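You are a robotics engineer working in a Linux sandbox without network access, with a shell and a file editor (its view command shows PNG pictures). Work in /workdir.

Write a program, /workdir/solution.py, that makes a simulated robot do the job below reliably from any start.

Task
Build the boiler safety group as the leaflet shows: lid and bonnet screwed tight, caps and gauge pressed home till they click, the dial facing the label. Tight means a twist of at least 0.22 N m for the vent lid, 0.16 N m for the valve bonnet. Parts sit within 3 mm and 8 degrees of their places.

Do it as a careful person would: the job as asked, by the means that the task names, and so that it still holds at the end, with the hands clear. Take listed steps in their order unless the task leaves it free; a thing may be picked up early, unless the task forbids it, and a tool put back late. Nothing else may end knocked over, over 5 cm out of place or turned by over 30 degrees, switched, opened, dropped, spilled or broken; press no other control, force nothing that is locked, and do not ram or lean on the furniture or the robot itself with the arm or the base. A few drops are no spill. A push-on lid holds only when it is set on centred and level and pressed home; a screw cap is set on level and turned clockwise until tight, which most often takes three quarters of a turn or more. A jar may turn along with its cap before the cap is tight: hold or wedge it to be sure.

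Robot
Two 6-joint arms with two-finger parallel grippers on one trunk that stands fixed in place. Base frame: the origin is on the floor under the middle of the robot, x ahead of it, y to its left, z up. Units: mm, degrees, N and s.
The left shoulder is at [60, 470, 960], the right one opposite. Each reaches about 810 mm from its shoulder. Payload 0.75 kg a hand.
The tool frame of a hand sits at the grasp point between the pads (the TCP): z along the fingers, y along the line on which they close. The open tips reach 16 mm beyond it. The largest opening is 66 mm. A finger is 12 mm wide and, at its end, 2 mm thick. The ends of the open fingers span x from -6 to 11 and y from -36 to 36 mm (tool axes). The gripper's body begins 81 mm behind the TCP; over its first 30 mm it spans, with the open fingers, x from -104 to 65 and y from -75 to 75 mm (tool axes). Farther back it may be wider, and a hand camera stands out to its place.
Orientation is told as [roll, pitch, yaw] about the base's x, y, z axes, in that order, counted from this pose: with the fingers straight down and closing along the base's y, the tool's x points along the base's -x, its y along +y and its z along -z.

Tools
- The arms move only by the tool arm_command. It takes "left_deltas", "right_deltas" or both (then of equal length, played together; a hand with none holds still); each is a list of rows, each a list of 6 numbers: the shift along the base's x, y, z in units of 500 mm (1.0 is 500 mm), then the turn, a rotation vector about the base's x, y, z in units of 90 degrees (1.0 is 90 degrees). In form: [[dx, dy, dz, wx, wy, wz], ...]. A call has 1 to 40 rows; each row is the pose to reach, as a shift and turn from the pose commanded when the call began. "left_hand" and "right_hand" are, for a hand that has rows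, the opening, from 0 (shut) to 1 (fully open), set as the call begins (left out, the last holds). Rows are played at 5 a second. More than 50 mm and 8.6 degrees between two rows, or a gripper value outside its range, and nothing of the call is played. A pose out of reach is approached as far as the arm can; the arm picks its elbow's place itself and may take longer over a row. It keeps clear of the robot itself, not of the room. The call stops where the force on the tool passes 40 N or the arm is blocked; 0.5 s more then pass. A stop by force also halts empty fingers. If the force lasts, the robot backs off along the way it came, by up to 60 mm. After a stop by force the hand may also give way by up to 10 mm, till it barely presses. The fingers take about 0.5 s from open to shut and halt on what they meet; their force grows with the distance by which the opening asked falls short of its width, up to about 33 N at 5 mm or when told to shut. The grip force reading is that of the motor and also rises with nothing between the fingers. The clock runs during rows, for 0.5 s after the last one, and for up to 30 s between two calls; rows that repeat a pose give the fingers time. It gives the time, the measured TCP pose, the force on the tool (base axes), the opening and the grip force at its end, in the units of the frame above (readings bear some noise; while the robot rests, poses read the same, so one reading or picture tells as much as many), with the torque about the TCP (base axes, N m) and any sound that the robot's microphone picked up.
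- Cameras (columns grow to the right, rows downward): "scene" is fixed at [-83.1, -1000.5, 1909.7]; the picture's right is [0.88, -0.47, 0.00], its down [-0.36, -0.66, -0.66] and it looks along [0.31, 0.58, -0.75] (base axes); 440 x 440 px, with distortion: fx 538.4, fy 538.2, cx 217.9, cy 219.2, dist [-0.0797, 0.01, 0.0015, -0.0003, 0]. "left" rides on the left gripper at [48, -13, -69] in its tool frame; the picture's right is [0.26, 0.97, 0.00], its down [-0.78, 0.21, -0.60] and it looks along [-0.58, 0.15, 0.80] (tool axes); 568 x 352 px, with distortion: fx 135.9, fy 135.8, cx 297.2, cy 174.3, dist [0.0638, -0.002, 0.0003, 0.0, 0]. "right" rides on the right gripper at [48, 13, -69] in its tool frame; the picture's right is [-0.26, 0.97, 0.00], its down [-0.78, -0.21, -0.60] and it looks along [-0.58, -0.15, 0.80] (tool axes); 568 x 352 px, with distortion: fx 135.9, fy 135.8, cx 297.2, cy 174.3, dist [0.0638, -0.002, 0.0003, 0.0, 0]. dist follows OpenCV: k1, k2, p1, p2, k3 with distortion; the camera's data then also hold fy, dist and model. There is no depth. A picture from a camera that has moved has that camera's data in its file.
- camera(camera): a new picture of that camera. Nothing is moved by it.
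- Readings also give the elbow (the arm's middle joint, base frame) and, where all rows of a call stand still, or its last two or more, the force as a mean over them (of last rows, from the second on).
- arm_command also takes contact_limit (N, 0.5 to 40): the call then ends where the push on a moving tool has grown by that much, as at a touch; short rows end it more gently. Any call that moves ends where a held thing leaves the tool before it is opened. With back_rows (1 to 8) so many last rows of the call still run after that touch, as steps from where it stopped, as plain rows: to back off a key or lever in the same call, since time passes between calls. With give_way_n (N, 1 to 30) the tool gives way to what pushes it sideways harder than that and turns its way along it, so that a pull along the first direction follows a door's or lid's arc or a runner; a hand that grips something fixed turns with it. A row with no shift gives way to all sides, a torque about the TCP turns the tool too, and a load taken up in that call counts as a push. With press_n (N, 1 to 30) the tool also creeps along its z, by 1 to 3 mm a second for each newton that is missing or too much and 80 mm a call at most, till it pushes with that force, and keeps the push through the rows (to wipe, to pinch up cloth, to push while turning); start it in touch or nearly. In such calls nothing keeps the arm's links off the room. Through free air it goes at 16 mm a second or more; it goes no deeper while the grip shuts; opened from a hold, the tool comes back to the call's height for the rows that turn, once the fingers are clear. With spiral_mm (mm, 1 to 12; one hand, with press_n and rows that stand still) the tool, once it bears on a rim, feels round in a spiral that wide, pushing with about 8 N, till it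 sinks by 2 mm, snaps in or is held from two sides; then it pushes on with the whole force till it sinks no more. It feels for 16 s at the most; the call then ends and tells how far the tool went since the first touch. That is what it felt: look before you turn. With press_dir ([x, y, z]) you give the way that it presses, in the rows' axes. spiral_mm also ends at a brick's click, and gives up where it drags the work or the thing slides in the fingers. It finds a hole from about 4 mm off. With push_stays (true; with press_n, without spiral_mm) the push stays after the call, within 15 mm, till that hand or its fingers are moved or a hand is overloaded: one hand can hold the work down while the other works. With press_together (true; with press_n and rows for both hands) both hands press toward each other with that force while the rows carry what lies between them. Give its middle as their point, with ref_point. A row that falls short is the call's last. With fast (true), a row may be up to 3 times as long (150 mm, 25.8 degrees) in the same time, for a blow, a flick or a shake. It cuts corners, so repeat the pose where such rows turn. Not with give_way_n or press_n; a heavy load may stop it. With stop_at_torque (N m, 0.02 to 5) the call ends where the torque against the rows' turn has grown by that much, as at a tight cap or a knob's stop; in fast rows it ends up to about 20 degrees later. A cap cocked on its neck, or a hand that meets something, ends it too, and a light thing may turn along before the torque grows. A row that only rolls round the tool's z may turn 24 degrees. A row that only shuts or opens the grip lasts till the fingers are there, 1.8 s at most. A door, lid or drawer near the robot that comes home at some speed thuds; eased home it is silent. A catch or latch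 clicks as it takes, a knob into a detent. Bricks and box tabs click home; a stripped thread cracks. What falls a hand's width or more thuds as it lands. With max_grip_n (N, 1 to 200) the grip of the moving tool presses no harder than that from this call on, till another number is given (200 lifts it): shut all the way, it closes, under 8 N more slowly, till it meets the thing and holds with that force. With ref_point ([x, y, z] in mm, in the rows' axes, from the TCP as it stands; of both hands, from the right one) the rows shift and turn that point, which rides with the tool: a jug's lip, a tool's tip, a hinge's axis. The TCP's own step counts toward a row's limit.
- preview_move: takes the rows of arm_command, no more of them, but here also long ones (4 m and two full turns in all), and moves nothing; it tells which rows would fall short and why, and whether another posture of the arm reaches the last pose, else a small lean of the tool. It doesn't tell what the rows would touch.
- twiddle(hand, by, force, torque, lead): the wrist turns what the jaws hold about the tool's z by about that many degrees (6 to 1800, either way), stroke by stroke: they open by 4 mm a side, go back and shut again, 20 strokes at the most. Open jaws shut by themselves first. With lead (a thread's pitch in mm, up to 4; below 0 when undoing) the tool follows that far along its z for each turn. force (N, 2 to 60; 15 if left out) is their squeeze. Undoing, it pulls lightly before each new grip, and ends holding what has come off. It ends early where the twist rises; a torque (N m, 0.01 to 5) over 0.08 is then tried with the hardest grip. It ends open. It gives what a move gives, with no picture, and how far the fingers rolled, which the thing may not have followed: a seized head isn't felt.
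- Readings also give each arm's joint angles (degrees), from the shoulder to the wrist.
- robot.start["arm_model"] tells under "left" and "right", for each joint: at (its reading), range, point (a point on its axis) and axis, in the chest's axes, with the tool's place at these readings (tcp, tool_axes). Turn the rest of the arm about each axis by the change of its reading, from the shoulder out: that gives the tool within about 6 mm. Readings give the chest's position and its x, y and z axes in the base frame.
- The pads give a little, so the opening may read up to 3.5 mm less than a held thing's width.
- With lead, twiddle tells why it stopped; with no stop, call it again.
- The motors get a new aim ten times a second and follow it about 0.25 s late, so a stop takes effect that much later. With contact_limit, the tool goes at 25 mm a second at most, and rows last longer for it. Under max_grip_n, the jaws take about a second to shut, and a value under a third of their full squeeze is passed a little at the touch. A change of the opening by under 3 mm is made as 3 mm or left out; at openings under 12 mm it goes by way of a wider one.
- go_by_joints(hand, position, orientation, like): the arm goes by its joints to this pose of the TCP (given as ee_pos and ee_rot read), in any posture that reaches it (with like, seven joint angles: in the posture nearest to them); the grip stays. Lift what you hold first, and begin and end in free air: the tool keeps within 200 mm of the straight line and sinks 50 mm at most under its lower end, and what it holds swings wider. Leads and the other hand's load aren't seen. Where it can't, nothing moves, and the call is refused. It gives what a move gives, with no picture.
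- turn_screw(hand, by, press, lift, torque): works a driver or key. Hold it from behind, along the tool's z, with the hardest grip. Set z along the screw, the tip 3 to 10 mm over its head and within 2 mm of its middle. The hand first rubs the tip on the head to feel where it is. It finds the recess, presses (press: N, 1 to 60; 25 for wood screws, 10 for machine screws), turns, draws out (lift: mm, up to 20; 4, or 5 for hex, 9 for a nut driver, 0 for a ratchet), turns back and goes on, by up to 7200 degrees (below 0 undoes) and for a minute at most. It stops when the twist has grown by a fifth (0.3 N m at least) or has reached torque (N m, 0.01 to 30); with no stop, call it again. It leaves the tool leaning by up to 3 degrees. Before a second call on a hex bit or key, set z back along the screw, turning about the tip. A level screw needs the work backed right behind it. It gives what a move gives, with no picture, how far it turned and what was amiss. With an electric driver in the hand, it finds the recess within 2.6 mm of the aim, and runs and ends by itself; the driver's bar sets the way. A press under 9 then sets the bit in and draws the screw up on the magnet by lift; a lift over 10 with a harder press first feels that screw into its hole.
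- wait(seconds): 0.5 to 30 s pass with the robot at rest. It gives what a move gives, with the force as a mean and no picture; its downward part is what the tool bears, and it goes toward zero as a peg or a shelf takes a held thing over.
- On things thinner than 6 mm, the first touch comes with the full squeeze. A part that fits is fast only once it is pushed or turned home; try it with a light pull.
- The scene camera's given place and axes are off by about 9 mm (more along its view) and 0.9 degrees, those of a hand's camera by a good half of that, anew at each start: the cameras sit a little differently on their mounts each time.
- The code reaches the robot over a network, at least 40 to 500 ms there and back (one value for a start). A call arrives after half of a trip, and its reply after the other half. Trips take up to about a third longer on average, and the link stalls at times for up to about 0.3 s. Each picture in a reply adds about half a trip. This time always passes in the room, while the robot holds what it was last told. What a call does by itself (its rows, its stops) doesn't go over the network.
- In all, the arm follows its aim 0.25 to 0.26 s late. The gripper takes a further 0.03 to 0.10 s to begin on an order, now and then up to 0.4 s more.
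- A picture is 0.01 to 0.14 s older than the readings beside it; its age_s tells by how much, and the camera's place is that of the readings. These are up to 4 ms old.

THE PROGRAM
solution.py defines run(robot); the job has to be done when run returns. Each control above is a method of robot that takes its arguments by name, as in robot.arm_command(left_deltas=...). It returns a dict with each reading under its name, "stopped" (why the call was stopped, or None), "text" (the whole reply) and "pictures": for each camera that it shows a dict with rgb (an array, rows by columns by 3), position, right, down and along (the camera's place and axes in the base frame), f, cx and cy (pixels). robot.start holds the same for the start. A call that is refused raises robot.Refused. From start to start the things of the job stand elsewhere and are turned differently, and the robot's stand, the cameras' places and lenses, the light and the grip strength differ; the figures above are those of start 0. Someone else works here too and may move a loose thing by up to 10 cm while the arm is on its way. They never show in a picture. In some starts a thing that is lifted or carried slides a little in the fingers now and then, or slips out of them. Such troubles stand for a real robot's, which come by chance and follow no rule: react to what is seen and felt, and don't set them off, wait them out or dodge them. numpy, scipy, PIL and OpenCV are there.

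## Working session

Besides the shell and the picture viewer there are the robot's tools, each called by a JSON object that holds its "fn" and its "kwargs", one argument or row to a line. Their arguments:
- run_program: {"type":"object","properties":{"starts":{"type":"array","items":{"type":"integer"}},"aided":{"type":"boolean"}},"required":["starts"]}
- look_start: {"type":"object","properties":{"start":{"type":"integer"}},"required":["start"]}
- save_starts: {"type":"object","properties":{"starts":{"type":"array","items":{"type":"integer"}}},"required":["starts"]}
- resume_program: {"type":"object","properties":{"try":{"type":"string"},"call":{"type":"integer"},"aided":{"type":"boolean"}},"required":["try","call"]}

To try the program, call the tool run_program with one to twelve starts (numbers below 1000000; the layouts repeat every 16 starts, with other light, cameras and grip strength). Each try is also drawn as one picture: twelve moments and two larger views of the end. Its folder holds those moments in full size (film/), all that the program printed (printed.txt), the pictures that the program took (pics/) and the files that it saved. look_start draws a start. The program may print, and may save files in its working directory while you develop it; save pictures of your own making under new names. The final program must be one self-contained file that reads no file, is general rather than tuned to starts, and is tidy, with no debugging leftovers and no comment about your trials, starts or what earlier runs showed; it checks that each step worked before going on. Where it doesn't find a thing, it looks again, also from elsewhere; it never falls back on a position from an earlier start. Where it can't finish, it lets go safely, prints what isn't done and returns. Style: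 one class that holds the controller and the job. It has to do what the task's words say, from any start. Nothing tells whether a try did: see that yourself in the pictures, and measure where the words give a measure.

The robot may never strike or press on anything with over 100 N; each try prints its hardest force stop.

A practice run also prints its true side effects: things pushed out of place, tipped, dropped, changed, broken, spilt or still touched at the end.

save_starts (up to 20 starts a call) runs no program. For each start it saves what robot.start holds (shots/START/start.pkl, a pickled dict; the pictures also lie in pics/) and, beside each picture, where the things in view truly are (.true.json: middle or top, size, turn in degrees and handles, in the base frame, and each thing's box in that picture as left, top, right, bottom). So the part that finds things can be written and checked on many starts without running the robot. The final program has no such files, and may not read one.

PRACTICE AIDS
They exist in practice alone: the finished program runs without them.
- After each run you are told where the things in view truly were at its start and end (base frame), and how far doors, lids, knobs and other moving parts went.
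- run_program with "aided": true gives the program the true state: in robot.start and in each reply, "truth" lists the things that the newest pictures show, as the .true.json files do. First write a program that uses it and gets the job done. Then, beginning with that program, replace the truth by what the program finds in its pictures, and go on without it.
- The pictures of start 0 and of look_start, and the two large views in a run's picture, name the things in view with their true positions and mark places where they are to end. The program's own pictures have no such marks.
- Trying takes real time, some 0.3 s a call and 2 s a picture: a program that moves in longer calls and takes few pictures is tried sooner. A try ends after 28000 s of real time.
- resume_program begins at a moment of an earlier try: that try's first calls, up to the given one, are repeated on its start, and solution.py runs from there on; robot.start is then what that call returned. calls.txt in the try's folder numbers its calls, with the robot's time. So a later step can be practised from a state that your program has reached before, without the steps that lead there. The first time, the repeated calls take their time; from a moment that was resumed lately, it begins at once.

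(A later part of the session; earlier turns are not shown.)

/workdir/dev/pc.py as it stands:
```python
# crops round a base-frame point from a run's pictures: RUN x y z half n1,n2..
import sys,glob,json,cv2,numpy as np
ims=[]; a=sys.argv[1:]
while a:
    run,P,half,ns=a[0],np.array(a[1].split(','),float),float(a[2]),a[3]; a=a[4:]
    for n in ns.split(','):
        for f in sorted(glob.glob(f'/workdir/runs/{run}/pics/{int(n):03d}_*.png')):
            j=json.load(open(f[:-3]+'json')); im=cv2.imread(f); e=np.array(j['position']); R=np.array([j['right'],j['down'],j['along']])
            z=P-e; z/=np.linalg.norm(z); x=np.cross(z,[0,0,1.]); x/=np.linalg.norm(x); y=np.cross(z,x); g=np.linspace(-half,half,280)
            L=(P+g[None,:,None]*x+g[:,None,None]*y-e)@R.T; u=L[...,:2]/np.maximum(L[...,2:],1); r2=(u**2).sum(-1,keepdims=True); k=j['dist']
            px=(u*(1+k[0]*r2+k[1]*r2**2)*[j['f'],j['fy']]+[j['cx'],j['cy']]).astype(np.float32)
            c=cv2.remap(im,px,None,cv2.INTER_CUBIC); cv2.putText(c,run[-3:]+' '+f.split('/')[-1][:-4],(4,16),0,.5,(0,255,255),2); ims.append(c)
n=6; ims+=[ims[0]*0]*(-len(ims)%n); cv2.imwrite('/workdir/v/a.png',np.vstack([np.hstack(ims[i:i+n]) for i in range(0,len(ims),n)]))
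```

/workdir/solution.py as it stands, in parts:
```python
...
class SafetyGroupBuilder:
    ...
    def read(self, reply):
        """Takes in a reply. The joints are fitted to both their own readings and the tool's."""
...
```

View /workdir/v/k0.png

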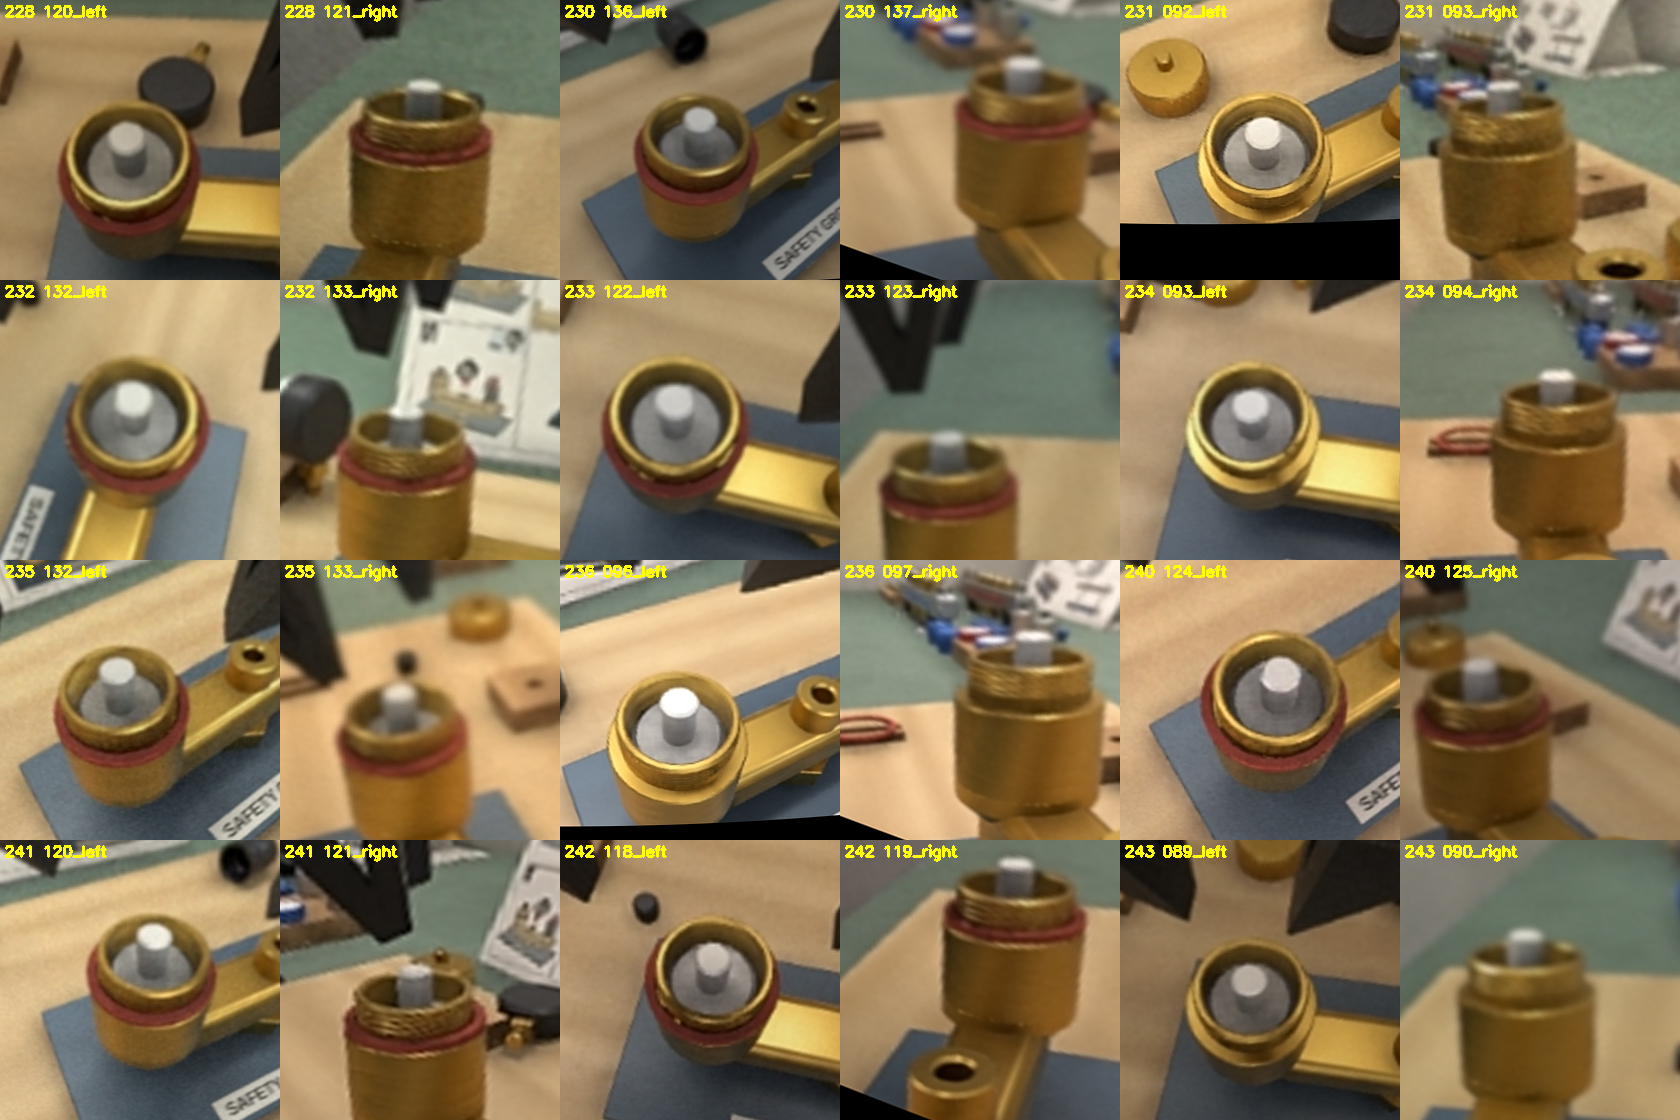

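```bash
cd /workdir/dev; python pc.py 060_start241 523,-30,810 130 634,635,637,638,645,646,657,659,662,671,672,682,683,691,692,702,704,706; cd ..; python -c "import ast;ast.parse(open('solution.py').read())"; cmp solution.py runs/060_start241/solution.py && echo unchanged
```

```text
unchanged
```

View /workdir/v/a.png

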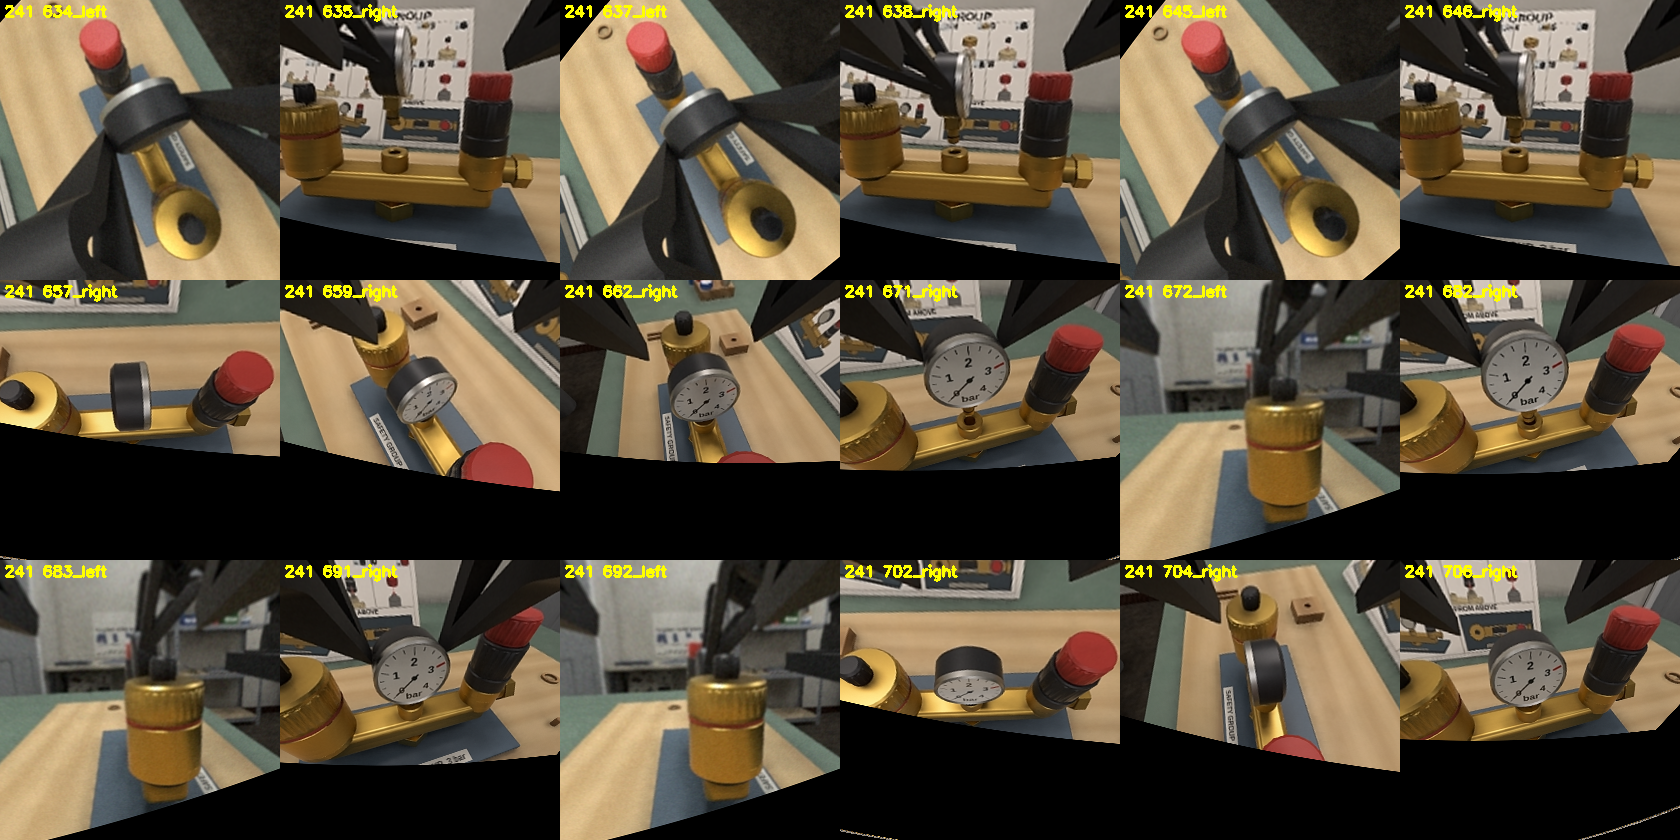

